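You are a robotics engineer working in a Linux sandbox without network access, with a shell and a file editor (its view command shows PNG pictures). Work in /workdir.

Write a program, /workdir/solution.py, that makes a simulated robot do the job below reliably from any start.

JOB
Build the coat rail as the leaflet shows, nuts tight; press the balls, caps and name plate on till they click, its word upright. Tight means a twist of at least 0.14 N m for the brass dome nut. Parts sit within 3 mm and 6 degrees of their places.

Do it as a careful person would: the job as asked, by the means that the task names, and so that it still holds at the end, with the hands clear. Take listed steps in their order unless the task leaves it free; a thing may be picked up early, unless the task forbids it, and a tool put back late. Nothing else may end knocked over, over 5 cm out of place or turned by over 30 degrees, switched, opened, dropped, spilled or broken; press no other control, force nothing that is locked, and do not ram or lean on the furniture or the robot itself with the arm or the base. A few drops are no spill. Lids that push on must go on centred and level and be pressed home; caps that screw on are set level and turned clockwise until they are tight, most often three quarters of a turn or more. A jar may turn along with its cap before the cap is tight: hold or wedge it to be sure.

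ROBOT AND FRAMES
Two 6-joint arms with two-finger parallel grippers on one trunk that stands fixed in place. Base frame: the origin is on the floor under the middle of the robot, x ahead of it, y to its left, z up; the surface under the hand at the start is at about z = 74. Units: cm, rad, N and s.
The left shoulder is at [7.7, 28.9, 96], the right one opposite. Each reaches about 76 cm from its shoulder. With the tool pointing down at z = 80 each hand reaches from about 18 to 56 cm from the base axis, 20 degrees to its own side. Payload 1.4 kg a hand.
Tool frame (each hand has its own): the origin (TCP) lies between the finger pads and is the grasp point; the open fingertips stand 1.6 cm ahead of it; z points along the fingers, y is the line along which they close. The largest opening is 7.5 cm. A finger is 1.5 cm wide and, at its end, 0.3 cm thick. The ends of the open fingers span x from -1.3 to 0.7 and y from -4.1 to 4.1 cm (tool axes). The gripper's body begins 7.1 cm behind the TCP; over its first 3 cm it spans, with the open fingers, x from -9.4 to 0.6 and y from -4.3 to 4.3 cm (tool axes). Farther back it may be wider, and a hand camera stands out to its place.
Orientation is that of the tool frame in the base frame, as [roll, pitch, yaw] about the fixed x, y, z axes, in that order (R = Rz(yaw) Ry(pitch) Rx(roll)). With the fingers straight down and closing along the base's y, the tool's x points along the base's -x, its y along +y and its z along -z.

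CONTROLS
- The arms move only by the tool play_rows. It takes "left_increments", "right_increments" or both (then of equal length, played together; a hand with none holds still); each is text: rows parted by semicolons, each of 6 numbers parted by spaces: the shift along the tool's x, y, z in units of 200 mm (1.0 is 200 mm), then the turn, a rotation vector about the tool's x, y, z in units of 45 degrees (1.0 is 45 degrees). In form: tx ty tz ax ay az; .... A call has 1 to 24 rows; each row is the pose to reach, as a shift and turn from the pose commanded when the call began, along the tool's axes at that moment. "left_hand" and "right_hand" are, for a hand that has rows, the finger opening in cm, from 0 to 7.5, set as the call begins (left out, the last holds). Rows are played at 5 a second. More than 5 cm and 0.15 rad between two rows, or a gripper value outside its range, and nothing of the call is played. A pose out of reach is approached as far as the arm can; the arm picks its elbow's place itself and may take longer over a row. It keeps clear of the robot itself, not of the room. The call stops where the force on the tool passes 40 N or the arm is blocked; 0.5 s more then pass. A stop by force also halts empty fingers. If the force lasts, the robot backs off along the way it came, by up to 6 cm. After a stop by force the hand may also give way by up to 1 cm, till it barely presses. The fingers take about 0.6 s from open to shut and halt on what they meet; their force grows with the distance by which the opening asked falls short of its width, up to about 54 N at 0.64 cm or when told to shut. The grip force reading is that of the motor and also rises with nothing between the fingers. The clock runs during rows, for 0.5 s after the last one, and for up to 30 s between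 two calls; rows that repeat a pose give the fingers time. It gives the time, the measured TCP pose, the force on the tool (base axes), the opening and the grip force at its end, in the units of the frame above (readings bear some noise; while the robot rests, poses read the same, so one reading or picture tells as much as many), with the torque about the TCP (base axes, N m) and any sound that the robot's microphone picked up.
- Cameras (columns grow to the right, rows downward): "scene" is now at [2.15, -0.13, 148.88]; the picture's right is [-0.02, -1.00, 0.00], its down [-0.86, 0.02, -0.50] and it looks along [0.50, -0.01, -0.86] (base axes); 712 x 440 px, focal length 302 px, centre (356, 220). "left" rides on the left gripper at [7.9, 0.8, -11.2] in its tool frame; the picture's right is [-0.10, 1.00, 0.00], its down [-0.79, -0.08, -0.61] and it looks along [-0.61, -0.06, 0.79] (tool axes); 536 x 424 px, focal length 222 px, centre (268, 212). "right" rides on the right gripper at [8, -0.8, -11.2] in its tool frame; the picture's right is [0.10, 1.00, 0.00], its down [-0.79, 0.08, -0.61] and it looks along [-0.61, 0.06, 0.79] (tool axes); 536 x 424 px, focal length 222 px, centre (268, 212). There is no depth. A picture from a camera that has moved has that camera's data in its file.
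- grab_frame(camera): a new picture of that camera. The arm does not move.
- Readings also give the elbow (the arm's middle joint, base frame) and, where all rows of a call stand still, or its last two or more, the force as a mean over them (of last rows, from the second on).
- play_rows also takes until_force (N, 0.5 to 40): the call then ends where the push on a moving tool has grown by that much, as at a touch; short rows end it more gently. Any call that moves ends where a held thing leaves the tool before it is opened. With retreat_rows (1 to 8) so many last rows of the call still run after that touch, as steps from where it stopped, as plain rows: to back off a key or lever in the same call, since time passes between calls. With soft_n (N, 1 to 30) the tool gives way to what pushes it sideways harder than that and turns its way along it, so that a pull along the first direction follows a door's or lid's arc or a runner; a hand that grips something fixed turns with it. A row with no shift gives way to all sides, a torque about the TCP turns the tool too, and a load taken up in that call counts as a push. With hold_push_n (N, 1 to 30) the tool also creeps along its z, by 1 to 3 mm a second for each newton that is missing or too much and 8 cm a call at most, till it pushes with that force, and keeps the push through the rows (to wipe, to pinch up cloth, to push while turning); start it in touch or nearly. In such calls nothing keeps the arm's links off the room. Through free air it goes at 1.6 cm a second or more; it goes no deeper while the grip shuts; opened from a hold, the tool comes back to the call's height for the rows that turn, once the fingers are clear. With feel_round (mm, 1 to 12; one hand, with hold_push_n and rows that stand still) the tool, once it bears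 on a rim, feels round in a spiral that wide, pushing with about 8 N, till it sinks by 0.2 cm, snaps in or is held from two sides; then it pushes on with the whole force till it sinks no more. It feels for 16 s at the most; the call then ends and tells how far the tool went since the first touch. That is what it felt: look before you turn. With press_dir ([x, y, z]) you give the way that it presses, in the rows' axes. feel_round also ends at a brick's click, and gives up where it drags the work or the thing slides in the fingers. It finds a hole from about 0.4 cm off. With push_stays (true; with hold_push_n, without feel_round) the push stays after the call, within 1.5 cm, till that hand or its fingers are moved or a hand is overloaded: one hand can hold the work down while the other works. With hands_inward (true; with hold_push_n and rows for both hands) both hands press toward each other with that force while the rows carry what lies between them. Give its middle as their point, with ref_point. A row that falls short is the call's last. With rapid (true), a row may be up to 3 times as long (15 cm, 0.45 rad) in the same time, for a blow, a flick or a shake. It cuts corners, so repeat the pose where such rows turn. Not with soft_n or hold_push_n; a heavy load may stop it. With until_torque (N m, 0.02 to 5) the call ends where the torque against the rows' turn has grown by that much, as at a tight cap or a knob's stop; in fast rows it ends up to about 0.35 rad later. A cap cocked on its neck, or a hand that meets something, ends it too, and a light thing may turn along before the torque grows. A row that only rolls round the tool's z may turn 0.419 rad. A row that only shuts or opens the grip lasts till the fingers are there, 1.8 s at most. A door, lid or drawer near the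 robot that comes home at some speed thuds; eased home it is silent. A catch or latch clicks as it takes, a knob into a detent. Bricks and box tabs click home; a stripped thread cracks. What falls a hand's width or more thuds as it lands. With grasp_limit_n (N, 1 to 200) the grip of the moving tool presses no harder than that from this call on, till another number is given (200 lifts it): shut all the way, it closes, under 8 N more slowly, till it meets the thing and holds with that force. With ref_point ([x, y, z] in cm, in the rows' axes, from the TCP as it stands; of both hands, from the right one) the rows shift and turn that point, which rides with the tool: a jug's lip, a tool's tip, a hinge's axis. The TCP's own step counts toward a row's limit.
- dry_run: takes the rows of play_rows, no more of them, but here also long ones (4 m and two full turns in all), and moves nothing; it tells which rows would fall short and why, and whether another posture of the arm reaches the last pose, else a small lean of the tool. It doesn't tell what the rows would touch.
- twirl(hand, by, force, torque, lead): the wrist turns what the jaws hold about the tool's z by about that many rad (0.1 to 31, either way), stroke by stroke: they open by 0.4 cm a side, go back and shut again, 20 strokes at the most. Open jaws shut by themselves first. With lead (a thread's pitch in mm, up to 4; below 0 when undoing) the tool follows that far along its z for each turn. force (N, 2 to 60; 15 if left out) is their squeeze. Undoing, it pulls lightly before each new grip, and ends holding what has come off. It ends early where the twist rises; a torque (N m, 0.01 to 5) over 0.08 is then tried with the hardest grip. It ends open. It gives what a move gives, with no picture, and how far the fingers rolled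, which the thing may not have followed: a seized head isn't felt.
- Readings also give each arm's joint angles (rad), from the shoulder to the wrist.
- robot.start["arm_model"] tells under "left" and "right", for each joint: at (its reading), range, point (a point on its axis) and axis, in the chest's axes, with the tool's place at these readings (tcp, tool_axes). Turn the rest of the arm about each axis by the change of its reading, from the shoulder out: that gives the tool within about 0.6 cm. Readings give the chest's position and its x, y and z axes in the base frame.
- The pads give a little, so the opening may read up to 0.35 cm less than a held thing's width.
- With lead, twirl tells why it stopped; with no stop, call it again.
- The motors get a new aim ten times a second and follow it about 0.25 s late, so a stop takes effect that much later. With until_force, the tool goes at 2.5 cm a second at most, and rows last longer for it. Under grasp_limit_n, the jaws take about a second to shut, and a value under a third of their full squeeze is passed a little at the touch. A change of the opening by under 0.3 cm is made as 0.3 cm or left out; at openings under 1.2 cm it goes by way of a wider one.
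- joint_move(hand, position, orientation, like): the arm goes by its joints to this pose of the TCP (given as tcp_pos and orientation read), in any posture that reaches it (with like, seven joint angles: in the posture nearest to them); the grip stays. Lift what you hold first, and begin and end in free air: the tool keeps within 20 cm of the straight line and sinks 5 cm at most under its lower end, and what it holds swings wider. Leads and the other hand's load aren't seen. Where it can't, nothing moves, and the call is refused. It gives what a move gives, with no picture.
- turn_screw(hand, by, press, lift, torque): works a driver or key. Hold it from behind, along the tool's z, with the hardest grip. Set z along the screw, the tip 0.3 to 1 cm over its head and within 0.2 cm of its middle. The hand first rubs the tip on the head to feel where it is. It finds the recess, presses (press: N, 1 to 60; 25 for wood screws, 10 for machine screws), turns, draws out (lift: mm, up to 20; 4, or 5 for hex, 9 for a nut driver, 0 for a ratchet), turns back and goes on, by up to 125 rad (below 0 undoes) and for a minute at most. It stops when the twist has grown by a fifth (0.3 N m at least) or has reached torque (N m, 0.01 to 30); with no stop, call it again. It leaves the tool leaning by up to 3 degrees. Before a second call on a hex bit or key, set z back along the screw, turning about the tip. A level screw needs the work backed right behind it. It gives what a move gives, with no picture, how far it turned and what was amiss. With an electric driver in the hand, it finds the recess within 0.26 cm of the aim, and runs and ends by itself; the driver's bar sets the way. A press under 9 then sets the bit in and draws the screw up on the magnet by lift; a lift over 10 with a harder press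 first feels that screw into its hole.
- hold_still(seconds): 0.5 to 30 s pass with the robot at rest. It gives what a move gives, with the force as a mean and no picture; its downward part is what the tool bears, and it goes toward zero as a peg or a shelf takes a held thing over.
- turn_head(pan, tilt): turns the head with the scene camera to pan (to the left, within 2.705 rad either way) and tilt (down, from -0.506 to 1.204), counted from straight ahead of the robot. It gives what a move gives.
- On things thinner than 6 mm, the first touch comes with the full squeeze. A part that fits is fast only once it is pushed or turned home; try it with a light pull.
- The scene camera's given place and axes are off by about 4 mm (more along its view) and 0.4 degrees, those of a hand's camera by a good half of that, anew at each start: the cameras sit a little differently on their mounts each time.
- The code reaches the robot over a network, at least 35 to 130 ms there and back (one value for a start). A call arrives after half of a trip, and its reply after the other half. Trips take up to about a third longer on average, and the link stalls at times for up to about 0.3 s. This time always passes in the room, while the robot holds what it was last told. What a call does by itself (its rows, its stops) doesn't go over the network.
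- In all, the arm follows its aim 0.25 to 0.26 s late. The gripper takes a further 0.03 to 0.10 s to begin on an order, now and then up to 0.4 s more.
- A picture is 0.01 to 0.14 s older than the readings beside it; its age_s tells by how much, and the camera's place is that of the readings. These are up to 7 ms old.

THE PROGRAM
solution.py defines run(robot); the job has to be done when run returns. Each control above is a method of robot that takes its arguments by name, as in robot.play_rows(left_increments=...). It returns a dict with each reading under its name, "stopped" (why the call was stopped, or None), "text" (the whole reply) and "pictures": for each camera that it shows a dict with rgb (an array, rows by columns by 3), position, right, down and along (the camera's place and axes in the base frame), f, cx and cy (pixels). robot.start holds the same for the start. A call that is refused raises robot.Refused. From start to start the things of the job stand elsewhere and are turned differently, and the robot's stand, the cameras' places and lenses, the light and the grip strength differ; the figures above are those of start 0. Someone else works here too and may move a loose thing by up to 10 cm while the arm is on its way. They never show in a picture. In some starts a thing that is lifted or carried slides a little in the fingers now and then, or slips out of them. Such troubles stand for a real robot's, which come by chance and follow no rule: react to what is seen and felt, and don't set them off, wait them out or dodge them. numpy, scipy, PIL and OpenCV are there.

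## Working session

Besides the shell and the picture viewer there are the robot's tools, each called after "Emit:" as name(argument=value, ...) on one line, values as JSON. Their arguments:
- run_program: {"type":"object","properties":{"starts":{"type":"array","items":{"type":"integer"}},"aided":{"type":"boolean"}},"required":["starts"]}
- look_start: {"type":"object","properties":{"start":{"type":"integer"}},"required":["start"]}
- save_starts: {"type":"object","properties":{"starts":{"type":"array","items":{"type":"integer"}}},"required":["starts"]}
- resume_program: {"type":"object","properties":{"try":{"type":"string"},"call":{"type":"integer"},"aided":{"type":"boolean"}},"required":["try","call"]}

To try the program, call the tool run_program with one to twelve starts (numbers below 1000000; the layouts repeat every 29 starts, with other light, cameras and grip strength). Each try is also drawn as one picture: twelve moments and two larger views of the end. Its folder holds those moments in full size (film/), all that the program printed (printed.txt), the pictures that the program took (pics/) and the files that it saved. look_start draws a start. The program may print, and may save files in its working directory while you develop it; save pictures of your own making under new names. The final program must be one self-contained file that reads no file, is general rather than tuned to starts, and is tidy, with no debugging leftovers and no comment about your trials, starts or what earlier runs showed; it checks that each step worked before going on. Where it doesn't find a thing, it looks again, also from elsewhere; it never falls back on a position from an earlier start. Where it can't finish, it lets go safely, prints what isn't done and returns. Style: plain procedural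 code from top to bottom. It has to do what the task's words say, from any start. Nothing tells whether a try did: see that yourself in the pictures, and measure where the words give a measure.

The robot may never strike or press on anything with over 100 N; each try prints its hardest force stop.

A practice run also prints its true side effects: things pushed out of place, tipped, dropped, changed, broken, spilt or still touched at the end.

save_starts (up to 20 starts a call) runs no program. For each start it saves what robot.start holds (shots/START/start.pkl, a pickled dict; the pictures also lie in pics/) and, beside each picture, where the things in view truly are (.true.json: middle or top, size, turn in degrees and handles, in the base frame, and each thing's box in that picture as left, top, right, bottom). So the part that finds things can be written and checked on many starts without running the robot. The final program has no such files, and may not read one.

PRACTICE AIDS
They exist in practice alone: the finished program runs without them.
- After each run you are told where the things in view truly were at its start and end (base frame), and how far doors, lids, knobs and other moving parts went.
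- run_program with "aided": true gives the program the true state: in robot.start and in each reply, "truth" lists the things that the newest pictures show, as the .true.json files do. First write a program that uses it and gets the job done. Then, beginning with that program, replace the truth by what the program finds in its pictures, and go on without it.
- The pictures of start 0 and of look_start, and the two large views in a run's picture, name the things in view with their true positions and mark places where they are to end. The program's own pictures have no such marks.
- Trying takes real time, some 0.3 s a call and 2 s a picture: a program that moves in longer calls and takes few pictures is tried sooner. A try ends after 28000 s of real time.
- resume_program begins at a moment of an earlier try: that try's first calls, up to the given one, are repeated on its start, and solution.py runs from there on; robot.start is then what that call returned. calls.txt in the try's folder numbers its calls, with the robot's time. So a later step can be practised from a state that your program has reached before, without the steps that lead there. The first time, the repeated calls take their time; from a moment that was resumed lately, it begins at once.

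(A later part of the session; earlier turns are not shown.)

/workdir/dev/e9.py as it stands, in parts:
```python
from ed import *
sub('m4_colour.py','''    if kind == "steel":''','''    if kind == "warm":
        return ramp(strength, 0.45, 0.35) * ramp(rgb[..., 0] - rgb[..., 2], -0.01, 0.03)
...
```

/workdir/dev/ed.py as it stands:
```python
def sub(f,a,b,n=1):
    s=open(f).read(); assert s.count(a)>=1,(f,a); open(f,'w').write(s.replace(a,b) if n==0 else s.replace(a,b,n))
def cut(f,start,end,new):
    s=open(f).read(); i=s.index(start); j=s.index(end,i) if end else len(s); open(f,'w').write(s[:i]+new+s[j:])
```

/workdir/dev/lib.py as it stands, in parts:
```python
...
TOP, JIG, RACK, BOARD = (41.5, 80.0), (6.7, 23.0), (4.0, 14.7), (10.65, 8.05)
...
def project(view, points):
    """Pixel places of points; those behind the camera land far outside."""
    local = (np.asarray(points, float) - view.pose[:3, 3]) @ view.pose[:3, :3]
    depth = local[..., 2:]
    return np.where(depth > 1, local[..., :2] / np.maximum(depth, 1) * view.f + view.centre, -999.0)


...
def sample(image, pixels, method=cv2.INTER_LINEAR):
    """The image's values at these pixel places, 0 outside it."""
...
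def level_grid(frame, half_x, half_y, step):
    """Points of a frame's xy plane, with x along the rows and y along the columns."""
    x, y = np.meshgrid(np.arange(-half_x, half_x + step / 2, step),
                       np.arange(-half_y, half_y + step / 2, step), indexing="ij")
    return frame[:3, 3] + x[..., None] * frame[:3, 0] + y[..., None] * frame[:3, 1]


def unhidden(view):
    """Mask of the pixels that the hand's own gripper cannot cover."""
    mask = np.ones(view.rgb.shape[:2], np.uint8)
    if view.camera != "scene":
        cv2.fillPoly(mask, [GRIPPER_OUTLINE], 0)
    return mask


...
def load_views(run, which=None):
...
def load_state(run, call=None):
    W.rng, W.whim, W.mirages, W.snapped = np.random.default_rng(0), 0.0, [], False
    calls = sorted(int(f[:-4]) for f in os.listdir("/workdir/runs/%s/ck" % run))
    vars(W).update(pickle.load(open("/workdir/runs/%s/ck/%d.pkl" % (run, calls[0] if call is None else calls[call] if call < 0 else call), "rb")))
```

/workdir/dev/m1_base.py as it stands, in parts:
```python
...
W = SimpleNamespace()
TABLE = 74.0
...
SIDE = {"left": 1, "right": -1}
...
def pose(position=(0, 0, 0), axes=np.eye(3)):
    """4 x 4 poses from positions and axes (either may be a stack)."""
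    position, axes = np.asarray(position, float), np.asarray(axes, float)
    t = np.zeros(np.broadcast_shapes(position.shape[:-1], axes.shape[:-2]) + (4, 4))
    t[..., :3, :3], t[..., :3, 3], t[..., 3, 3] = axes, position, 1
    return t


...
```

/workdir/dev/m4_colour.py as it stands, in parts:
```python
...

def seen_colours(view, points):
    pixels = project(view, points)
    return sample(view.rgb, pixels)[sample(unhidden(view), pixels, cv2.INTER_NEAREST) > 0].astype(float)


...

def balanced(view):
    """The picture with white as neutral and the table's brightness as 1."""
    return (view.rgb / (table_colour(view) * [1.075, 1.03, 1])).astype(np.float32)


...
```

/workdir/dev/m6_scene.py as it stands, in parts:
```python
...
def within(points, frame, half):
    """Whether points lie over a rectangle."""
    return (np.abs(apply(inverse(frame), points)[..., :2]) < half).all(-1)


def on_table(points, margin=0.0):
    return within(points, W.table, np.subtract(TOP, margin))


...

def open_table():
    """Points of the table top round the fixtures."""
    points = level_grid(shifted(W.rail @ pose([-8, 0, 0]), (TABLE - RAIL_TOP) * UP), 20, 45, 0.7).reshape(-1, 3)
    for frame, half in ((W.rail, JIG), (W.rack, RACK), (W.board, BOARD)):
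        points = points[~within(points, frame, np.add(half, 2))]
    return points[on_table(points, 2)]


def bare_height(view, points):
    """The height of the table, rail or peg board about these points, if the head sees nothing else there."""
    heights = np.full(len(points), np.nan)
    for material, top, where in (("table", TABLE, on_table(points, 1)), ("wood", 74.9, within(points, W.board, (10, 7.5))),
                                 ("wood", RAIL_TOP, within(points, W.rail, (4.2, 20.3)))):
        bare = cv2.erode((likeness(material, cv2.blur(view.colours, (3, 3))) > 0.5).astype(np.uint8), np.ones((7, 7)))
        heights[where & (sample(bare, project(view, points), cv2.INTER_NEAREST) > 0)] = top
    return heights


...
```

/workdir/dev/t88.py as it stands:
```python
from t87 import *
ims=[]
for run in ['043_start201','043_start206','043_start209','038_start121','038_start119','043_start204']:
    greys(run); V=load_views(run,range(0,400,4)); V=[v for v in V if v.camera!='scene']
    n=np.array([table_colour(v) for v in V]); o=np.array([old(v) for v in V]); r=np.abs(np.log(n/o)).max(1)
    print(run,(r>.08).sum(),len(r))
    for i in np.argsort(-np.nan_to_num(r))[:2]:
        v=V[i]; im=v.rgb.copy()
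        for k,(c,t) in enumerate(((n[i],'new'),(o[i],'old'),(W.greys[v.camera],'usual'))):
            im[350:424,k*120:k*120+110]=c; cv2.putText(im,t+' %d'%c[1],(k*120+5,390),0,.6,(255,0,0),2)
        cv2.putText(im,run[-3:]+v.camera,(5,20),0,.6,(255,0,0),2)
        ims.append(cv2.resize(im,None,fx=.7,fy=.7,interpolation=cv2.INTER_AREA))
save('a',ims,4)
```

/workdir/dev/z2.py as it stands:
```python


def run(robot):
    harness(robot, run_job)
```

```bash
cd /workdir/dev; cat m93_run.py; sed -n 1,200p m2_vision.py
```

```text
# ------------------------------------------------------------------ the job

FITTING = {"plate": work_down, "hook": work_down, "nut": screw_on, "ball": press_on, "cap": press_on, "name": press_on}
# The leaflet's steps, in their order.
STEPS = [(kind, index) for kind in FITTING for index in range({"cap": 2, "name": 1}.get(kind, 4))]
# What has to be on a station before a kind of part goes on.
NEEDS = {"hook": "plate", "nut": "hook", "ball": "nut"}


def put_aside():
    """Puts the held part on the table, upright if that can be."""
    rests = rot(2, np.radians(np.arange(0, 360, 15)))[:, None] @ np.array(RESTS[W.held.kind])
    places, crowding = free_places(W.held.kind, rests, obstacles())
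    lift_off()
    put_down(places.reshape(-1, 4, 4), (crowding - places[..., 2, 2]).ravel())


def release(hand):
    """Sets whatever a hand still holds down right below it, and lifts the hand."""
    if W.held and gap(hand) > 0.3:
        lower(pose(TABLE * UP), -2, 4)
        if holds():
            return let_go(hand)
        play(hand, [tool(hand)], max(gap(hand) + 0.8, 2), free=False)
    lift(hand, 3)


def recover():
    """Frees the working hand after a mishap."""
    if W.working:
        W.lost = tool(W.working)[:3, 3]
        with suppress(*W.mishaps):
            if holds():
                return put_aside()
        with suppress(*W.mishaps):
            release(W.working)
    W.held = None


def gather():
    """Brings in the parts that lie behind the rail, while the hands can still pass over it."""
    for seen in [part for part in W.parts if within(middle_of(part), W.rail @ pose([25, 0, 0]), (20, 22))]:
        try:
            part = confirm(look_from_head(), seen.kind, seen.colour, middle_of(seen), middle_of(seen))
            if part is not None:
                part = fetch(part)
                relay(part, approach(part, None))
        except W.mishaps as trouble:
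            note("TROUBLE in gather", trouble, "" if isinstance(trouble, Trouble) else traceback.format_exc())
            recover()


def fit_part(kind, index, part):
    """Fits a part to its seat: the one that already lies there, or else a loose one."""
    seat = W.rail @ on_rail(kind, index)
    if part is None:
        part = fetch(find_loose(kind, PLATES[index] if kind == "plate" else None, seat[:3, 3]))
    else:
        seen = find_parts(look_from_head())
        W.parts = [one for one in seen if np.linalg.norm(middle_of(one) - middle_of(part)) > 2] + [part]
        if not is_on(part, seat):
            examine(part, part.hand)
    lies_on = is_on(part, seat)
    way = approach(part, seat) if lies_on else make_ready(part, seat)
    marks = find_seat(way.hand, kind, index)
    grasp(part, way)
    W.fast = lies_on and FITTING[kind](shifted(way.pose, (seat - way.pose)[2, 3] * UP))
    for _ in range(3):
        if not W.fast:
            take_up()
            seat = hover(index, *marks)
            checkpoint("hover %s %d" % (kind, index))
            W.fast = FITTING[kind](seat)
    if not W.fast:
        raise Trouble("a %s does not go on" % kind)
    let_go(part.hand)


def do_step(kind, index):
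    """Tries a step, each time in a somewhat different way, till its part is fast and seen in its place."""
    W.fast, W.snapped, W.mirages, W.lost = False, False, [], W.rail[:3, 3]
    for attempt in range(8):
        W.whim = min(0.4 * attempt, 2)
        try:
            part = on_seat(kind, index) if attempt else None
            if part is None or not is_home(part):
                fit_part(kind, index, part)
                part = on_seat(kind, index)
            if part is None or not is_home(part):
                raise Trouble("the %s does not sit in its place" % kind)
            part.pose = W.rail @ part.on_rail
            W.fitted.append(part)
            return
        except W.mishaps as trouble:
            note("TROUBLE", trouble, "" if isinstance(trouble, Trouble) else traceback.format_exc())
            reason = str(trouble)
            recover()
    print("Gave up on %s %d: %s" % (kind, index + 1, reason))


def run_job(robot):
    begin(robot)
    try:
        calibrate()
        checkpoint("calibrated")
        gather()
        for kind, index in STEPS:
            if kind not in NEEDS or fitted(NEEDS[kind], index):
                do_step(kind, index)
                checkpoint("done %s %d" % (kind, index))
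    except W.mishaps as trouble:
        print("Stopped:", trouble)
    for _ in range(3):
        try:
            park()
        except W.mishaps:
            recover()
    undone = ["%s %d" % (kind, index + 1) for kind, index in STEPS if not fitted(kind, index)]
    print("Not done: " + ", ".join(undone) if undone else "The coat rail is built.")


# ---------------------------------------------------------------- pictures

GRIPPER_OUTLINE = np.array([[90, 424], [78, 285], [190, 166], [350, 166], [480, 295], [460, 424]])


def head_pose(view, error):
    return pose(view.given[:3, 3] + error[:3], turn(error[3:]) @ view.given[:3, :3])


def grab(camera):
    """A new picture with its camera's true pose."""
    picture = W.robot.grab_frame(camera=camera)["pictures"][camera]
    view = SimpleNamespace(camera=camera, rgb=picture["rgb"], f=picture["f"], swivel=0.0,
                           centre=np.array([picture["cx"], picture["cy"]]) - 0.5)
    if camera == "scene":
        axes = Rotation.from_matrix(np.c_[picture["right"], picture["down"], picture["along"]])
        view.given = pose(picture["position"], axes.as_matrix())
        view.pose = head_pose(view, W.head_error)
        view.arms = [[arm_base(hand), W.reply[hand + "_elbow"], *apply(tool(hand), [-HAND - WRIST * UP, -HAND / 3])]
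                     for hand in SIDE]
    else:
        view.q, view.gap = motors(camera), gap(camera)
        view.tool = true_pose(camera, view.q)
        view.pose = view.tool @ mount(camera)
    return view


def project(view, points):
    """Pixel places of points; those behind the camera land far outside."""
    local = (np.asarray(points, float) - view.pose[:3, 3]) @ view.pose[:3, :3]
    depth = local[..., 2:]
    return np.where(depth > 1, local[..., :2] / np.maximum(depth, 1) * view.f + view.centre, -999.0)


def rays(view, pixels):
    flat = (np.asarray(pixels, float) - view.centre) / view.f
    return unit(flat @ view.pose[:3, :2].T + view.pose[:3, 2])


def at_height(view, pixels, z):
    """Where the rays of these pixels meet a level plane."""
    ray, origin = rays(view, pixels), view.pose[:3, 3]
    return origin + ray * ((z - origin[2]) / np.minimum(ray[..., 2], -1e-3))[..., None]


def sample(image, pixels, method=cv2.INTER_LINEAR):
    """The image's values at these pixel places, 0 outside it."""
    pixels = np.asarray(pixels, np.float32)
    if not pixels.size:
        return np.zeros(pixels.shape[:-1] + image.shape[2:], image.dtype)
    values = cv2.remap(image, pixels.reshape(-1, pixels.shape[-2], 2), None, method)
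    return values.reshape(pixels.shape[:-1] + image.shape[2:])


def level_grid(frame, half_x, half_y, step):
    """Points of a frame's xy plane, with x along the rows and y along the columns."""
    x, y = np.meshgrid(np.arange(-half_x, half_x + step / 2, step),
                       np.arange(-half_y, half_y + step / 2, step), indexing="ij")
    return frame[:3, 3] + x[..., None] * frame[:3, 0] + y[..., None] * frame[:3, 1]


def unhidden(view):
    """Mask of the pixels that the hand's own gripper cannot cover."""
    mask = np.ones(view.rgb.shape[:2], np.uint8)
    if view.camera != "scene":
        cv2.fillPoly(mask, [GRIPPER_OUTLINE], 0)
    return mask
```

```bash
cd /workdir/dev; sed -n 185,290p m7_space.py; sed -n 25,60p m5_fit.py; sed -n 295,325p m1_base.py; grep -n "SHEET\b" m1*.py; grep -n "def paint" -A14 m*.py
```

```text
    return views


def look_from_head():
    park()
    return prepare(grab("scene"))


def calibration_tour(hand):
    """Poses of all kinds from which a hand's camera sees the fixtures."""
    spots = [apply(W.rail, [-2, y * SIDE[hand], 0]) for y in (15, 5, -5)]
    spots += [W.rack[:3, 3], apply(W.rack, [0, 9, 0])] if hand == "left" else [W.board[:3, 3]] * 2
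    boxes, poses, n, rng = obstacles(), [], 500, W.rng
    for k, roll in enumerate(np.linspace(-1.7, 1.7, 16)):
        spot = spots[3 * k % 5]
        outward = np.arctan2(*(spot - arm_base(hand))[1::-1])
        axes = pointing(outward, rng.uniform(-0.3, 0.8, n), rng.uniform(-0.35, 0.35, n)) @ rot(2, roll)
        camera = pose(axes=axes) @ MOUNT[hand]
        ray = unit(camera[:, :3, 2] - 0.5 * camera[:, :3, 1])
        t = pose(spot + rng.normal(size=(n, 3)) * [2, 2, 0] - ray * rng.uniform(19, 28, (n, 1)) - camera[:, :3, 3], axes)
        t = t[in_reach(hand, t, 0.1) & (t[:, 2, 3] > 84) & (ray[:, 2] < -0.7)][:40]
        poses += list(t[clearance(t, hand_balls(7.5) + [0, 0, 0, 2.5], boxes) > 1.9][:1]) if len(t) else []
    return poses


def survey():
    """Finds the fixtures and the parts with the head, which then stays as it is.  Returns its picture."""
    for pan, tilt in ((0.25, 1.0), (0.1, 1.05), (0.4, 0.95), (0.25, 1.15), (0.2, 0.85)):
        W.robot.turn_head(pan=pan, tilt=tilt)
        W.reply = W.robot.hold_still(seconds=0.5)
        view = grab("scene")
        W.greys["scene"] = usual_colour([view], level_grid(pose([53, 15, TABLE]), 17, 60, 1))
        try:
            find_fixtures(prepare(view))
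        except Trouble:
            continue
        W.parts = find_parts(view)
        return view
    raise Trouble("the rail, the rack or the peg board is not to be seen")


def calibrate():
    """Finds the errors of the arms and the head, and with them the true places of the fixtures."""
    for hand in SIDE:
        play(hand, joint_path(hand, np.array([motors(hand), motors_for(hand, parking(hand))]), 4.5, 0.14))
    views = [survey()]
    for _ in range(3):
        for hand in SIDE:
            for t in calibration_tour(hand):
                try:
                    travel(hand, t)
                    views.append(grab(hand))
                except Trouble:
                    lift(hand, 3)
        if adjust_bundle(views):
            find_fixtures(views[0])
            W.parts = find_parts(views[0])
            for hand in SIDE:
                W.greys[hand] = usual_colour([view for view in views if view.camera == hand], open_table())
            note("greys", W.greys)
            near = [prepare(view) for view in views[1::2]]
            t, quality = fit(near, landmarks(0, 30), W.rail, [0.5, 0.5, 0.15, 1e-3, 1e-3, 0.02], (10, 6, 4, 2.5), slack=5e-4)
            note("rail", (inverse(W.rail) @ t)[:3, 3], yaw_of(t) - yaw_of(W.rail), quality)
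            W.rail = t
            return
    raise Trouble("the arms could not be calibrated")
    points, normals = np.concatenate(points), np.concatenate(normals)
    pixels = project(view, apply(t, points[:, :3]))
    keep = sample(view.free, pixels, cv2.INTER_NEAREST) > 0
    if points.shape[1] == 4:
        points, keep = points[:, :3], keep & (points[:, 3] > 0.15)
    for outward, limit in edges if len(edges) > 1 else []:
        keep &= ((pixels + 0.7 * normals) @ outward.T - limit).max(1) > 0
    return points[keep], pixels[keep], normals[keep]


def paint(view, shape, t, margin=0):
    """Mask of the pixels that a shape covers."""
    mask = np.zeros(view.rgb.shape[:2], np.uint8)
    for piece in shape:
        pixels = project(view, apply(t, piece))
        if pixels.min() > -900:
            cv2.fillConvexPoly(mask, cv2.convexHull(np.round(pixels).astype(np.int32)), 1)
    return cv2.dilate(mask, np.ones((2 * margin + 1,) * 2, np.uint8))


def prepare(view):
    """Adds the balanced colours, and the mask of what the robot leaves free."""
    view.colours = balanced(view)
    view.free = np.pad(np.ones(np.subtract(view.rgb.shape[:2], 6), np.uint8), 3)
    if view.camera != "scene":
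        view.free &= 1 - paint(view, finger_shape(view.gap), view.tool, 3)
    else:
        cube = slab(4.5, 4.5, -4.5, 4.5, 4)
        links = [np.r_[cube + a, cube + b] for joints in view.arms for a, b in zip(joints, joints[1:])]
        view.free &= 1 - paint(view, links, np.eye(4))
    return view


def edge_scores(view, material, pixels, normals, reach):
    """How much each offset along the normals looks like the material's border, from 0 to 1."""
    n = int(2 * reach)
    levers = (true_pose(hand, q + 0.01 * np.eye(6)) - true_pose(hand, q))[:, :3, 3]
    return true_pose(hand, q + levers @ push / STIFFNESS)


def parking(hand):
    """A pose that leaves the head's view free.  A wall stands close on the right."""
    yaw, out = (1.6, 32) if hand == "left" else (-0.45, 22)
    return pose(arm_base(hand) + rot(2, yaw) @ [out, 0, 2], pointing(yaw, 0.1))


def begin(robot):
    W.robot, W.reply = robot, robot.start
    # A step can fail by a check, by a refused call, or for want of anything to choose from.
    W.mishaps = (Trouble, robot.Refused, ValueError, IndexError, cv2.error)
    W.errors = {hand: np.zeros(17) for hand in SIDE}
    W.aim = {hand: read_pose(hand) for hand in SIDE}
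    W.head_error = np.zeros(6)
    # The table's usual colour in each camera.
    W.greys = {}
    W.parts, W.fitted, W.held, W.working = [], [], None, None
    # Whether the part of the present step has gone on, whether it snapped, and where it was last lost.
    W.fast, W.snapped, W.lost = False, False, None
    # What was taken for a part from afar, but was none.
    W.mirages = []
    # After a mishap, choices are varied at random by this whim.
    W.rng, W.whim = np.random.default_rng(0), 0.0
m1b_shapes.py:83:SHEET = np.array([[0, 21, 0], [0, -21, 0], [14.85, -21, 25.7], [14.85, 21, 25.7]])
m5_fit.py:35:def paint(view, shape, t, margin=0):
m5_fit.py-36-    """Mask of the pixels that a shape covers."""
m5_fit.py-37-    mask = np.zeros(view.rgb.shape[:2], np.uint8)
m5_fit.py-38-    for piece in shape:
m5_fit.py-39-        pixels = project(view, apply(t, piece))
m5_fit.py-40-        if pixels.min() > -900:
m5_fit.py-41-            cv2.fillConvexPoly(mask, cv2.convexHull(np.round(pixels).astype(np.int32)), 1)
m5_fit.py-42-    return cv2.dilate(mask, np.ones((2 * margin + 1,) * 2, np.uint8))
m5_fit.py-43-
m5_fit.py-44-
m5_fit.py-45-def prepare(view):
m5_fit.py-46-    """Adds the balanced colours, and the mask of what the robot leaves free."""
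m5_fit.py-47-    view.colours = balanced(view)
m5_fit.py-48-    view.free = np.pad(np.ones(np.subtract(view.rgb.shape[:2], 6), np.uint8), 3)
m5_fit.py-49-    if view.camera != "scene":
```

```bash
cd /workdir/runs; for s in 201 202 205; do echo == $s; grep -n -B3 MIRAGE 043_start$s/log.txt | cut -c1-170 | head -24; done; cd ../dev; grep -n "SHEET" m*.py; sed -n '/^def find_loose/,/^def /p' m91_handle.py;  sed -n '/^def confirm/,/^def /p' m91_handle.py
```

```text
== 201
796-[1477 2300] check ball 2 [-0.164  0.048  0.063] [-0.007  0.037 -0.   ] [0.658 0.583 0.562]
797-[1477 2300] CHECKPOINT done ball 2 call 1477 cpu 135 real 3452
798-[1488 2323] examine left ball [68.792 13.751 75.01 ] -> [69.354 13.931 74.885] tilt 41 yaw 1 [0.153 0.034 0.135]
799:[1488 2323] MIRAGE a ball is not where it was seen
800-[1501 2360] examine left ball [70.217  5.151 75.01 ] -> [70.705  6.389 74.786] tilt 0 yaw -0 [0.084 0.043 0.176]
801:[1501 2360] MIRAGE a ball is not where it was seen
802-[1516 2389] examine right ball [71.59  -4.349 75.01 ] -> [70.923 -3.579 76.382] tilt 142 yaw -12 [0.163 0.176 0.185]
803:[1516 2389] MIRAGE a ball is not where it was seen
804-[1526 2414] examine left ball [72.088  2.666 75.01 ] -> [71.957  3.118 76.775] tilt 82 yaw 86 [0.147 0.015 0.006]
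805:[1526 2414] MIRAGE a ball is not where it was seen
806-[1534 2434] examine right ball [70.965 -2.286 75.01 ] -> [71.46  -1.638 76.347] tilt 0 yaw 0 [0.088 0.085 0.077]
807:[1534 2434] MIRAGE a ball is not where it was seen
808-[1543 2454] examine left ball [77.66   7.077 75.01 ] -> [76.925  6.713 73.598] tilt 137 yaw -7 [0.144 0.03  0.008]
809:[1543 2454] MIRAGE a ball is not where it was seen
810-[1582 2533] examine right ball [ 35.109 -19.736  75.01 ] -> [ 36.342 -18.788  74.54 ] tilt 151 yaw 161 [0.264 0.149 0.202]
811:[1582 2533] MIRAGE a ball is not where it was seen
812-[1588 2543] examine right ball [ 33.035 -20.408  75.01 ] -> [ 32.878 -20.013  74.4  ] tilt 119 yaw -61 [0.186 0.109 0.299]
813:[1588 2543] MIRAGE a ball is not where it was seen
== 202
507-[933 1510] check nut 2 [-0.025  0.031  0.035] [-0.021  0.005  0.   ] [0.469 0.42  0.513]
508-[933 1510] CHECKPOINT done nut 2 call 933 cpu 102 real 2158
509-[942 1526] examine right nut [ 50.344 -31.688  75.75 ] -> [ 50.461 -32.774  74.335] tilt 67 yaw 150 [0.115 0.084 0.054]
510:[942 1526] MIRAGE a nut is not where it was seen
511-[948 1535] examine right nut [ 43.003 -32.76   75.75 ] -> [ 43.317 -33.103  75.439] tilt 0 yaw 0 [0.049 0.094 0.09 ]
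512:[948 1535] MIRAGE a nut is not where it was seen
513-[954 1544] examine right nut [ 43.653 -27.146  75.75 ] -> [ 44.299 -27.673  77.893] tilt 0 yaw 0 [0.042 0.114 0.05 ]
514:[954 1544] MIRAGE a nut is not where it was seen
515-[960 1554] examine right nut [ 45.736 -29.147  75.75 ] -> [ 45.34  -28.855  76.426] tilt 0 yaw -0 [0.058 0.036 0.047]
516:[960 1554] MIRAGE a nut is not where it was seen
== 205
422-[780 1236] check nut 2 [ 0.002 -0.004 -0.007] [-0.02  -0.003  0.   ] [0.446 0.396 0.382]
423-[780 1236] CHECKPOINT done nut 2 call 780 cpu 89 real 1780
424-[789 1254] examine right nut [56.272 -3.28  75.75 ] -> [56.584 -4.434 75.106] tilt 65 yaw -165 [0.032 0.038 0.035]
425:[789 1254] MIRAGE a nut is not where it was seen
426-[795 1263] examine right nut [55.553 -5.281 75.75 ] -> [56.9   -5.124 75.206] tilt 47 yaw -16 [0.047 0.048 0.037]
427:[795 1263] MIRAGE a nut is not where it was seen
428-[803 1283] examine left nut [37.655 13.066 74.85 ] -> [38.535 13.745 74.116] tilt 0 yaw 0 [0.058 0.104 0.098]
429:[803 1283] MIRAGE a nut is not where it was seen
430-[809 1294] examine left nut [42.933 -7.98  75.75 ] -> [43.464 -9.104 76.822] tilt 78 yaw -66 [0.134 0.074 0.055]
431:[809 1294] MIRAGE a nut is not where it was seen
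432-[817 1307] examine left nut [49.895 33.217 75.45 ] -> [49.945 33.522 75.684] tilt 76 yaw -22 [0.065 0.04  0.065]
433:[817 1307] MIRAGE a nut is not where it was seen
434-[823 1315] examine left nut [50.106 44.773 75.45 ] -> [50.095 43.425 74.056] tilt 107 yaw -2 [0.099 0.065 0.062]
435:[823 1315] MIRAGE a nut is not where it was seen
436-[829 1324] examine left nut [50.093 37.65  75.45 ] -> [50.034 36.415 74.031] tilt 98 yaw 0 [0.105 0.078 0.103]
437:[829 1324] MIRAGE a nut is not where it was seen
438-[842 1350] examine left nut [65.797 22.939 74.85 ] -> [66.575 22.54  76.201] tilt 29 yaw 11 [0.149 0.04  0.113]
439:[842 1350] MIRAGE a nut is not where it was seen
--
441-[895 1457]    rail [-0.023  0.089 -0.05 ] -0.001 [0.662 0.434 0.368] [ 0.925  1.085 -1.84 ]
442-[895 1457] check nut 3 [ 0.278 -0.041 -0.323] [-0.004 -0.003 -0.   ] [0.067 0.055 0.062]
443-[904 1476] examine left nut [41.192 24.387 77.45 ] -> [40.124 23.675 77.691] tilt 129 yaw -30 [0.059 0.081 0.032]
444:[904 1476] MIRAGE a nut is not where it was seen
445-[910 1486] examine left nut [37.305 22.371 75.45 ] -> [38.338 21.44  73.206] tilt 60 yaw -95 [0.151 0.119 0.068]
m1b_shapes.py:83:SHEET = np.array([[0, 21, 0], [0, -21, 0], [14.85, -21, 25.7], [14.85, 21, 25.7]])
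m6_scene.py:57:    border = (SHEET * share + np.roll(SHEET, 1, 0) * (1 - share)).reshape(-1, 3) - SHEET.mean(0)
m6_scene.py:60:        inner, outer = (sample(paper, project(view, places[:, None] + (border * k + SHEET.mean(0)) @ axes.T))
m6_scene.py:65:    return fit([view], [("name", [SHEET])], best[1], [1, 1, 0.1, 0.003, 0.02, 0.05], slack=0)[0]
m6_scene.py:179:    like *= view.free * on_table(ground, 0.7 if view.camera == "scene" else -3.5) * (1 - paint(view, [SHEET], W.leaflet, 2))
def find_loose(kind, colour, seat):
    """Finds and measures a loose part: from the head, or else from above the table, first where one was lost."""
    view = look_from_head()
    W.parts = find_parts(view)
    part = confirm(view, kind, colour, seat, None)
    spots = level_grid(W.table @ pose([-13, -4, 0]), 20, 63, 18).reshape(-1, 3)
    for spot in sorted(spots, key=lambda one: np.linalg.norm(one - W.lost)):
        if part is None:
            D.tag = "sweep"
            try:
                view = look_round(nearest_hand(spot), spot + 2 * UP, 1, True)[0]
            except Trouble:
                continue
            part = confirm(view, kind, colour, seat, spot)
    if part is None:
        W.mirages = []
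        raise Trouble("no loose %s is to be seen" % kind)
    return part


def as_seen(view, models, t):
def confirm(view, kind, colour, seat, spot):
    """Examines what a picture shows of a kind about a spot, till one proves to be such a part.  Returns that."""
    for _ in range(4):
        found = [part for part in find_parts(view) if (part.kind, part.colour) == (kind, colour)
                 and (spot is None or (part.score > 0.45 and np.linalg.norm(middle_of(part) - spot) < 20))]
        if not found:
            break
        part = min(found, key=lambda one: 80 * ramp(one.score, 0.6, 0.4)
                   + np.linalg.norm(middle_of(one) - seat) * (1 + 3 * W.whim * W.rng.random()))
        W.parts = [one for one in W.parts if one.kind != kind or np.linalg.norm(middle_of(one) - middle_of(part)) > 1]
        W.parts.append(part)
        if proves_real(part, nearest_hand(seat)):
            return part
    return None


def find_loose(kind, colour, seat):
```

```bash
cd /workdir/runs; sed -n 813,850p 043_start201/log.txt | cut -c1-190; echo; sed -n 438,490p 043_start205/log.txt | cut -c1-190; echo; sed -n 516,530p 043_start202/log.txt | cut -c1-190
```

```text
[1588 2543] MIRAGE a ball is not where it was seen
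[1608 2580] examine right ball [ 37.987 -55.935  75.01 ] -> [ 37.949 -55.95   75.064] tilt 0 yaw 0 [0.741 0.585 0.68 ]
[1608 2580]  ball [ 37.949 -55.95   75.064]
[1608 2580] plan right direct 0.075 3.700 yaw -120 pitch 20 [2.2]
[1614 2591]    rail [ 0.062  0.099 -0.173] 0.001 [0.559 0.405 0.528] [-0.157  2.224 -2.49 ]
[1614 2591]    tip [ -2.53  -14.509   6.224] [-0.016 -0.007  0.   ] [0.368 0.229 0.208]
[1617 2599]    over [ 0.021 -0.083  0.02 ] 0.679
[1620 2602]    down [ 0.024  0.038 -0.032] [-1.1  1.6  2. ]
[1621 2603]    shut 2.100 2.200
[1623 2604]    held [ 0.    -0.014 -0.044] [0. 0. 0.] [0.39] 2.100
[1627 2611]    held [ 0.005 -0.005 -0.044] [-0.  0. -0.] [0.29] 2.100
[1627 2611]    hover [-0.103 -0.101  2.173] [0.039 0.041 0.031] 0.247 yaw -0 pitch 20
[1629 2612]    held [ 0.009  0.    -0.053] [-0.  0. -0.] [0.246] 2.100
[1629 2612]    hover [-0.048 -0.038  1.68 ] [0.082 0.066 0.062] 0.253 yaw -0 pitch 20
[1631 2613]    held [ 0.009  0.    -0.054] [-0.  0. -0.] [0.243] 2.100
[1631 2613]    hover [0.075 0.044 1.487] [-0.001  0.063  0.014] 0.241 yaw -0 pitch 20
[1633 2614]    held [ 0.015 -0.007 -0.045] [ 0.  0. -0.] [0.239] 2.100
[1633 2614]    hover [0.038 0.045 1.093] [0.01  0.027 0.009] 0.281 yaw -0 pitch 20
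[1633 2614] CHECKPOINT hover ball 3 call 1633 cpu 152 real 3691
[1634 2615]    lower 0.200 [-0.036  0.049  0.885] [1.1 1.2 0.1]
[1635 2616]    lower 0.400 [-0.011  0.101  0.784] [0.8 0.5 4.1]
[1636 2616]    lower 0.600 [-0.045  0.106  0.715] [-0.4 -0.6  4.1]
[1637 2617]    lower 0.800 [-0.032  0.066  0.685] [1.2 0.2 9.1]
[1637 2617]    tap 0 0.79 [-0.032  0.066  0.685] F [1.2 0.2 9.1] T [-0.04  0.03  0.  ] gap 2.100
[1639 2619]    lower 0.200 [-0.185 -0.009  0.408] [1.4 0.1 0.1]
[1640 2620]    lower 0.400 [-0.105 -0.001  0.257] [1.5 0.2 2.2]
[1641 2621]    lower 0.600 [-0.099  0.012  0.245] [3.  1.2 4.7]
[1642 2621]    lower 0.800 [-0.149  0.011  0.186] [2.7 1.3 7. ]
[1642 2621]    tap 1 0.24 [-0.149  0.011  0.186] F [2.7 1.3 7. ] T [0.01 0.05 0.  ] gap 2.100
[1643 2622]    push [-0.127 -0.001  0.128] F [-3.4 -2.6  6.3] T [ 0.01  0.04 -0.01] gap 2.100
[1644 2623]    push [-0.133 -0.016  0.085] F [ 0.  -0.7 11.4] T [-0.02  0.04 -0.01] gap 2.100
[1645 2624]    push [-0.14  -0.047 -0.026] F [-0.3  0.  14.5] T [-0.06  0.08  0.  ] gap 2.100
[1646 2624]    >> play_rows {} ['heard: snap']
[1646 2624]    push [-0.156 -0.085 -0.136] F [-1.5  0.2 13.1] T [-0.04  0.18 -0.04] gap 2.070
[1655 2637]    rail [-0.001  0.062 -0.138] 0.001 [0.441 0.428 0.485] [ 2.688 -1.528 -1.75 ]
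[1655 2637] check ball 3 [-0.039 -0.197  0.023] [-0.022  0.005 -0.   ] [0.6   0.512 0.562]
[1655 2637] CHECKPOINT done ball 3 call 1655 cpu 153 real 3736
[1663 2653] examine right cap [ 61.218 -20.389  74.59 ] -> [ 59.866 -19.844  76.195] tilt 0 yaw 0 [0.64  0.583 0.531]

[842 1350] examine left nut [65.797 22.939 74.85 ] -> [66.575 22.54  76.201] tilt 29 yaw 11 [0.149 0.04  0.113]
[842 1350] MIRAGE a nut is not where it was seen
[887 1441] TROUBLE no loose nut is to be seen 
[895 1457]    rail [-0.023  0.089 -0.05 ] -0.001 [0.662 0.434 0.368] [ 0.925  1.085 -1.84 ]
[895 1457] check nut 3 [ 0.278 -0.041 -0.323] [-0.004 -0.003 -0.   ] [0.067 0.055 0.062]
[904 1476] examine left nut [41.192 24.387 77.45 ] -> [40.124 23.675 77.691] tilt 129 yaw -30 [0.059 0.081 0.032]
[904 1476] MIRAGE a nut is not where it was seen
[910 1486] examine left nut [37.305 22.371 75.45 ] -> [38.338 21.44  73.206] tilt 60 yaw -95 [0.151 0.119 0.068]
[910 1486] MIRAGE a nut is not where it was seen
[916 1497] examine left nut [49.644  8.511 75.45 ] -> [49.002  8.014 74.76 ] tilt 98 yaw 0 [0.079 0.139 0.175]
[916 1497] MIRAGE a nut is not where it was seen
[922 1507] examine left nut [43.284 -8.331 75.75 ] -> [42.739 -8.889 76.341] tilt 0 yaw -0 [0.054 0.079 0.119]
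[922 1507] MIRAGE a nut is not where it was seen
[954 1568] examine left nut [49.478 17.201 75.45 ] -> [50.155 18.262 74.149] tilt 98 yaw 0 [0.218 0.162 0.051]
[954 1568] MIRAGE a nut is not where it was seen
[962 1582] examine left nut [19.324 21.892 74.85 ] -> [19.091 21.809 74.808] tilt 0 yaw 0 [0.574 0.598 0.639]
[962 1582]    neighbour nut [24.503 21.376 74.264] 0.417 [0.094 0.074 0.091]
[962 1582]    neighbour nut [24.517 22.52  74.296] 0.391 [0.089 0.083 0.075]
[962 1582]  nut [19.091 21.809 74.808]
[962 1582] plan left staged 4.927 3.640 yaw 0 pitch -30 [2.14]
[964 1584]    over [ 0.048 -0.008 -0.004] 0.645
[967 1587]    down [-0.062  0.016  0.052] [-0.7 -0.6  0.5]
[968 1588]    shut 2.040 2.140
[970 1589]    held [-0.09  -0.008  0.016] [ 0. -0.  0.] [0.489] 2.040
[970 1589]    put [30. 61. 74.] tilt 0 0 3.864 3.864 0.000
[974 1599]    lower 0.200 [0.002 0.061 0.161] [-0.6 -0.7  0.6]
[975 1600]    lower 0.400 [ 0.038  0.067 -0.038] [0.  0.3 0.7]
[976 1601]    lower 0.600 [ 0.122  0.046 -0.087] [-1.2 -0.7  2.6]
[977 1602]    lower 0.800 [ 0.21   0.015 -0.106] [-1.9 -1.4  3.7]
[977 1602]    landed [ 0.196  0.033 -0.11 ] [-1.8 -0.7  3. ]
[986 1613] examine left nut [30.   61.   74.85] -> [30.309 61.063 74.8  ] tilt 0 yaw -0 [0.455 0.496 0.584]
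[986 1613]  nut [30.309 61.063 74.8  ]
[986 1613] plan left direct 1.392 3.640 yaw -0 pitch -10 [2.14]
[992 1624]    rail [-0.038  0.008 -0.012] -0.001 [0.703 0.492 0.352] [-2.977  1.024  2.575]
[994 1629]    over [ 0.077 -0.059 -0.001] 0.616
[998 1632]    down [-0.006 -0.038 -0.004] [ 1.   0.1 -0.1]
[999 1633]    shut 2.040 2.140
[1001 1635]    held [ 0.005 -0.005 -0.014] [-0. -0. -0.] [0.538] 2.040
[1005 1642]    held [0.034 0.008 0.064] [ 0.    -0.003 -0.   ] [0.382] 2.040
[1005 1642]    hover [-0.069 -0.092  2.216] [ 0.041  0.031 -0.038] 0.557 yaw 80 pitch -10
[1007 1643]    held [ 0.02  -0.002  0.05 ] [ 0.    -0.002 -0.   ] [0.434] 2.040
[1007 1643]    hover [-0.01  -0.089  1.696] [ 0.041  0.101 -0.032] 0.554 yaw 80 pitch -10
[1009 1644]    held [-0.008 -0.011 -0.003] [-0.     0.001 -0.   ] [0.373] 2.040
[1009 1644]    hover [-0.078 -0.094  1.278] [ 0.034  0.229 -0.028] 0.546 yaw 80 pitch -10
[1011 1645]    held [-0.017 -0.02   0.011] [-0.001  0.001 -0.   ] [0.335] 2.040
[1011 1645]    hover [-0.127  0.058  1.018] [ 0.057  0.186 -0.025] 0.552 yaw 80 pitch -10
[1013 1646]    held [ 0.001 -0.008  0.006] [-0.001 -0.    -0.   ] [0.331] 2.040
[1013 1646]    hover [-0.156  0.065  1.495] [ 0.059  0.211 -0.004] 0.561 yaw 80 pitch -10
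[1015 1646]    held [0.004 0.005 0.031] [ 0.    -0.001 -0.   ] [0.376] 2.040
[1015 1646]    hover [-0.062  0.053  1.543] [ 0.032  0.188 -0.017] 0.553 yaw 81 pitch -10
[1017 1647]    held [0.015 0.004 0.025] [ 0.    -0.001 -0.   ] [0.375] 2.040
[1017 1647]    hover [-0.032  0.036  1.324] [ 0.023  0.146 -0.036] 0.554 yaw 80 pitch -10
[1019 1648]    held [-0.013 -0.001  0.012] [-0.001  0.001 -0.   ] [0.336] 2.040

[960 1554] MIRAGE a nut is not where it was seen
[995 1640] examine right nut [ 59.684 -17.829  74.85 ] -> [ 59.695 -18.044  74.912] tilt 0 yaw -0 [0.59  0.617 0.59 ]
[995 1640]  nut [ 59.695 -18.044  74.912]
[995 1640] plan right staged 4.493 3.640 yaw -30 pitch 30 [2.14]
[997 1644]    over [-0.074  0.31  -0.011] 0.643
[999 1646]    down [-0.036 -0.053  0.031] [ 1.  -0.2  1. ]
[1000 1647]    shut 2.040 2.140
[1002 1649]    held [-0.022  0.009 -0.037] [ 0.    -0.004 -0.   ] [0.616] 2.040
[1002 1649]    put [ 30. -56.  74.] tilt 0 0 4.331 4.331 0.000
[1005 1656]    lower 0.200 [0.004 0.019 0.282] [-0.9 -0.1 -0.2]
[1006 1656]    lower 0.400 [ 0.005 -0.001  0.132] [-0.3  0.2  2.4]
[1007 1657]    lower 0.600 [-0.007  0.006  0.084] [-1.9  1.3  7.4]
[1007 1657]    landed [-0.005  0.007  0.084] [-2.5  2.2  8.8]
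[1016 1667] examine right nut [ 30.   -56.    74.85] -> [ 30.113 -55.889  74.946] tilt 0 yaw -0 [0.557 0.63  0.641]
[1016 1667]  nut [ 30.113 -55.889  74.946]
```

```bash
cd /workdir/dev; export OMP_NUM_THREADS=1 OPENBLAS_NUM_THREADS=1; cat > e10.py <<'E'
from ed import *
cut('m4_colour.py','def seen_colours','def balanced','''def table_pixels(view):
    """The colours that a picture shows where the table top is likely to lie bare."""
    if view.camera == "scene":
        points = level_grid(pose([52, 12, TABLE]), 18, 55, 0.7)
    else:
        points = open_table(level_grid(pose(view.pose[:3, 3] * [1, 1, 0] + [5, 0, TABLE]), 20, 45, 0.7).reshape(-1, 3))
    pixels = project(view, points)
    return sample(view.rgb, pixels)[sample(unhidden(view), pixels, cv2.INTER_NEAREST) > 0] + 0.5


def usual_colour(views):
    """The colour that the table top mostly has in a camera's pictures."""
    rgb = np.concatenate([table_pixels(view) for view in views])
    return np.median(rgb / rgb[:, 1:2], 0) * np.median(rgb[:, 1])


def table_colour(view):
    """The picture's colour of the grey table top, which is near the one usual for its camera."""
    shares = table_pixels(view) / W.greys[view.camera]
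    top = shares.max(1)
    shares = shares[(top - shares.min(1) < 0.22 * top) & (top > 0.55) & (top < 1.5)]
    return W.greys[view.camera] * np.median(np.r_[shares, np.ones((9, 3))], 0)


''')
cut('m6_scene.py','def open_table','def bare_height','''def open_table(points):
    """Those of these points that lie on the table top, clear of the fixtures and not behind the leaflet."""
    for frame, half in ((W.rail, JIG), (W.rack, RACK), (W.board, BOARD), (W.leaflet @ pose([30, 0, 0]), (30, 45))):
        points = points[~within(points, frame, np.add(half, 2))]
    return points[on_table(points, 2)]


''')
sub('m7_space.py','usual_colour([view], level_grid(pose([53, 15, TABLE]), 17, 60, 1))','usual_colour([view])')
sub('m7_space.py','usual_colour([view for view in views if view.camera == hand], open_table())','usual_colour([view for view in views if view.camera == hand])')
E
cat ed.py; python e10.py; sed -n 1,40p m4_colour.py; ./build.sh z2.py
cat > t87.py <<'E'
from dv import *
import glob
def old(view):
    centre = [48, 10, TABLE] if view.camera == "scene" else view.pose[:3, 3] * [1, 1, 0] + [5, 0, TABLE]
    pixels = project(view, level_grid(pose(centre), 20, 45, 0.7))
    rgb=sample(view.rgb, pixels)[sample(unhidden(view), pixels, cv2.INTER_NEAREST) > 0].astype(float); top = rgb.max(1)
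    k=(top - rgb.min(1) < 0.22 * top) & (top > 65) & (top < 175)
    return np.median(rgb[k], 0) if k.any() else np.full(3,np.nan)
def greys(run):
    load_state(run,min(int(f[:-4]) for f in os.listdir('/workdir/runs/%s/ck'%run)))
    V=load_views(run,range(31))
    W.greys={'scene':usual_colour(V[:1])}
    for h in SIDE: W.greys[h]=usual_colour([v for v in V if v.camera==h])
if __name__=='__main__':
  for d in sorted(glob.glob('/workdir/runs/043_start*'))+sorted(glob.glob('/workdir/runs/038_start*')):
    run=os.path.basename(d); greys(run); V=load_views(run,range(0,400,4)); txt=''
    for cam in ('scene','left','right'):
        vs=[v for v in V if v.camera==cam]
        n=np.array([table_colour(v) for v in vs]); o=np.array([old(v) for v in vs]); r=n/o; g=n/W.greys[cam]
        txt+=' | %s %s n/o %.2f-%.2f rel %.2f-%.2f'%(cam[0],W.greys[cam].round().astype(int),np.nanmin(r[:,1]),np.nanmax(r[:,1]),g[:,1].min(),g[:,1].max())
    print(run[-3:]+txt,flush=True)
E
python t87.py 2>&1 | cut -c1-200; python t88.py
```

```text
def sub(f,a,b,n=1):
    s=open(f).read(); assert s.count(a)>=1,(f,a); open(f,'w').write(s.replace(a,b) if n==0 else s.replace(a,b,n))
def cut(f,start,end,new):
    s=open(f).read(); i=s.index(start); j=s.index(end,i) if end else len(s); open(f,'w').write(s[:i]+new+s[j:])


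# ----------------------------------------------------------------- colours

# The back plates as the leaflet sets them on the rail, from the left.
PLATES = ("red", "yellow", "green", "blue")


def ramp(x, low, high):
    return np.clip((x - low) / (high - low), 0, 1)


def table_pixels(view):
    """The colours that a picture shows where the table top is likely to lie bare."""
    if view.camera == "scene":
        points = level_grid(pose([52, 12, TABLE]), 18, 55, 0.7)
    else:
        points = open_table(level_grid(pose(view.pose[:3, 3] * [1, 1, 0] + [5, 0, TABLE]), 20, 45, 0.7).reshape(-1, 3))
    pixels = project(view, points)
    return sample(view.rgb, pixels)[sample(unhidden(view), pixels, cv2.INTER_NEAREST) > 0] + 0.5


def usual_colour(views):
    """The colour that the table top mostly has in a camera's pictures."""
    rgb = np.concatenate([table_pixels(view) for view in views])
    return np.median(rgb / rgb[:, 1:2], 0) * np.median(rgb[:, 1])


def table_colour(view):
    """The picture's colour of the grey table top, which is near the one usual for its camera."""
    shares = table_pixels(view) / W.greys[view.camera]
    top = shares.max(1)
    shares = shares[(top - shares.min(1) < 0.22 * top) & (top > 0.55) & (top < 1.5)]
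    return W.greys[view.camera] * np.median(np.r_[shares, np.ones((9, 3))], 0)


def balanced(view):
    """The picture with white as neutral and the table's brightness as 1."""
    return (view.rgb / (table_colour(view) * [1.075, 1.03, 1])).astype(np.float32)

200 | s [131 134 133] n/o 1.00-1.00 rel 0.98-0.99 | l [113 116 114] n/o 0.68-1.17 rel 0.70-1.29 | r [110 110 106] n/o 0.85-1.05 rel 0.85-1.26
201 | s [121 122 123] n/o 0.98-1.00 rel 0.98-1.01 | l [103 110 118] n/o 0.59-1.12 rel 0.71-1.18 | r [115 122 126] n/o 0.90-1.13 rel 0.77-1.35
202 | s [134 128 121] n/o 1.00-1.00 rel 0.98-0.99 | l [130 128 125] n/o 0.86-1.43 rel 0.69-1.34 | r [108 108 104] n/o 0.67-1.08 rel 0.65-1.23
203 | s [130 138 140] n/o 1.00-1.01 rel 0.99-1.00 | l [136 136 139] n/o 0.87-1.32 rel 0.76-1.21 | r [119 120 122] n/o 0.89-1.05 rel 0.90-1.28
204 | s [121 126 129] n/o 0.99-0.99 rel 0.96-0.96 | l [111 108 104] n/o 0.90-1.13 rel 0.69-1.29 | r [112 110 107] n/o 0.83-1.06 rel 0.76-1.20
205 | s [98 98 93] n/o 0.99-1.01 rel 0.94-0.95 | l [100 104 102] n/o 0.66-1.11 rel 0.66-1.35 | r [118 118 111] n/o 0.97-1.04 rel 0.80-1.05
206 | s [113 110 105] n/o 1.00-1.01 rel 0.95-0.96 | l [115 112 106] n/o 0.53-1.35 rel 0.67-1.35 | r [104 116 118] n/o 0.94-1.04 rel 0.84-1.10
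207 | s [128 124 117] n/o 0.98-0.99 rel 0.96-0.97 | l [140 140 135] n/o 0.88-1.50 rel 0.70-1.24 | r [112 112 102] n/o 0.97-1.04 rel 0.83-1.25
208 | s [110 110 108] n/o 1.01-1.02 rel 0.97-1.00 | l [124 128 131] n/o 0.94-1.11 rel 0.69-1.23 | r [119 122 121] n/o 0.91-1.05 rel 0.82-1.14
209 | s [126 134 137] n/o 1.00-1.01 rel 0.96-0.96 | l [145 150 155] n/o 0.85-1.41 rel 0.68-1.13 | r [137 146 150] n/o 0.97-1.46 rel 0.79-1.11
210 | s [118 114 108] n/o 1.00-1.00 rel 0.96-0.97 | l [121 120 117] n/o 0.87-1.23 rel 0.63-1.23 | r [166 128 107] n/o 1.07-1.58 rel 0.67-1.21
211 | s [125 122 116] n/o 1.00-1.00 rel 0.97-0.98 | l [135 134 134] n/o 0.88-1.19 rel 0.78-1.24 | r [134 140 146] n/o 0.93-1.05 rel 0.82-1.19
117 | s [123 120 115] n/o 1.00-1.00 rel 0.96-0.98 | l [120 116 112] n/o 0.88-1.23 rel 0.70-1.35 | r [113 116 115] n/o 0.92-1.04 rel 0.74-1.12
118 | s [104 110 120] n/o 0.99-1.00 rel 0.95-0.95 | l [106 108 112] n/o 0.84-1.13 rel 0.67-1.27 | r [120 122 125] n/o 0.95-1.04 rel 0.74-1.08
119 | s [119 122 120] n/o 1.00-1.01 rel 0.96-0.97 | l [126 128 127] n/o 0.68-1.20 rel 0.63-1.25 | r [111 116 117] n/o 0.96-1.05 rel 0.89-1.30
121 | s [119 114 107] n/o 1.02-1.03 rel 0.96-0.99 | l [105  98  93] n/o 0.52-1.16 rel 0.74-1.30 | r [104 102  95] n/o 0.88-1.02 rel 0.78-1.18
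124 | s [129 124 116] n/o 1.00-1.01 rel 0.97-0.98 | l [134 130 128] n/o 0.81-1.21 rel 0.72-1.26 | r [136 140 143] n/o 0.99-1.07 rel 0.79-1.17
125 | s [121 130 133] n/o 1.04-1.05 rel 1.02-1.05 | l [110 118 122] n/o 1.00-1.20 rel 0.81-1.20 | r [ 96 100 102] n/o 0.85-1.05 rel 0.88-1.28
126 | s [124 120 117] n/o 1.00-1.01 rel 0.99-1.01 | l [131 130 126] n/o 0.82-1.29 rel 0.71-1.22 | r [122 122 118] n/o 0.94-1.07 rel 0.88-1.35
132 | s [141 142 135] n/o 1.01-1.02 rel 0.98-0.99 | l [138 144 144] n/o 0.90-1.26 rel 0.71-1.21 | r [134 142 143] n/o 0.90-1.17 rel 0.75-1.22
136 | s [109 104 101] n/o 1.01-1.01 rel 1.00-1.04 | l [105 110 111] n/o 0.88-1.26 rel 0.70-1.23 | r [103 108 110] n/o 0.96-1.10 rel 0.78-1.30
140 | s [118 124 128] n/o 1.00-1.01 rel 0.97-0.98 | l [131 136 147] n/o 0.92-1.47 rel 0.65-1.24 | r [143 142 142] n/o 0.93-1.16 rel 0.84-1.22
141 | s [107 108 103] n/o 1.00-1.00 rel 0.97-0.99 | l [112 114 112] n/o 0.88-1.17 rel 0.76-1.30 | r [113 110 106] n/o 0.90-1.20 rel 0.84-1.16
154 | s [102 102  98] n/o 1.00-1.01 rel 1.02-1.02 | l [116 118 116] n/o 0.97-1.20 rel 0.78-1.22 | r [111 112 110] n/o 0.86-1.07 rel 0.91-1.22
043_start201 21 97
043_start206 21 88
043_start209 37 95
038_start121 14 94
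038_start119 10 90
043_start204 8 99
```

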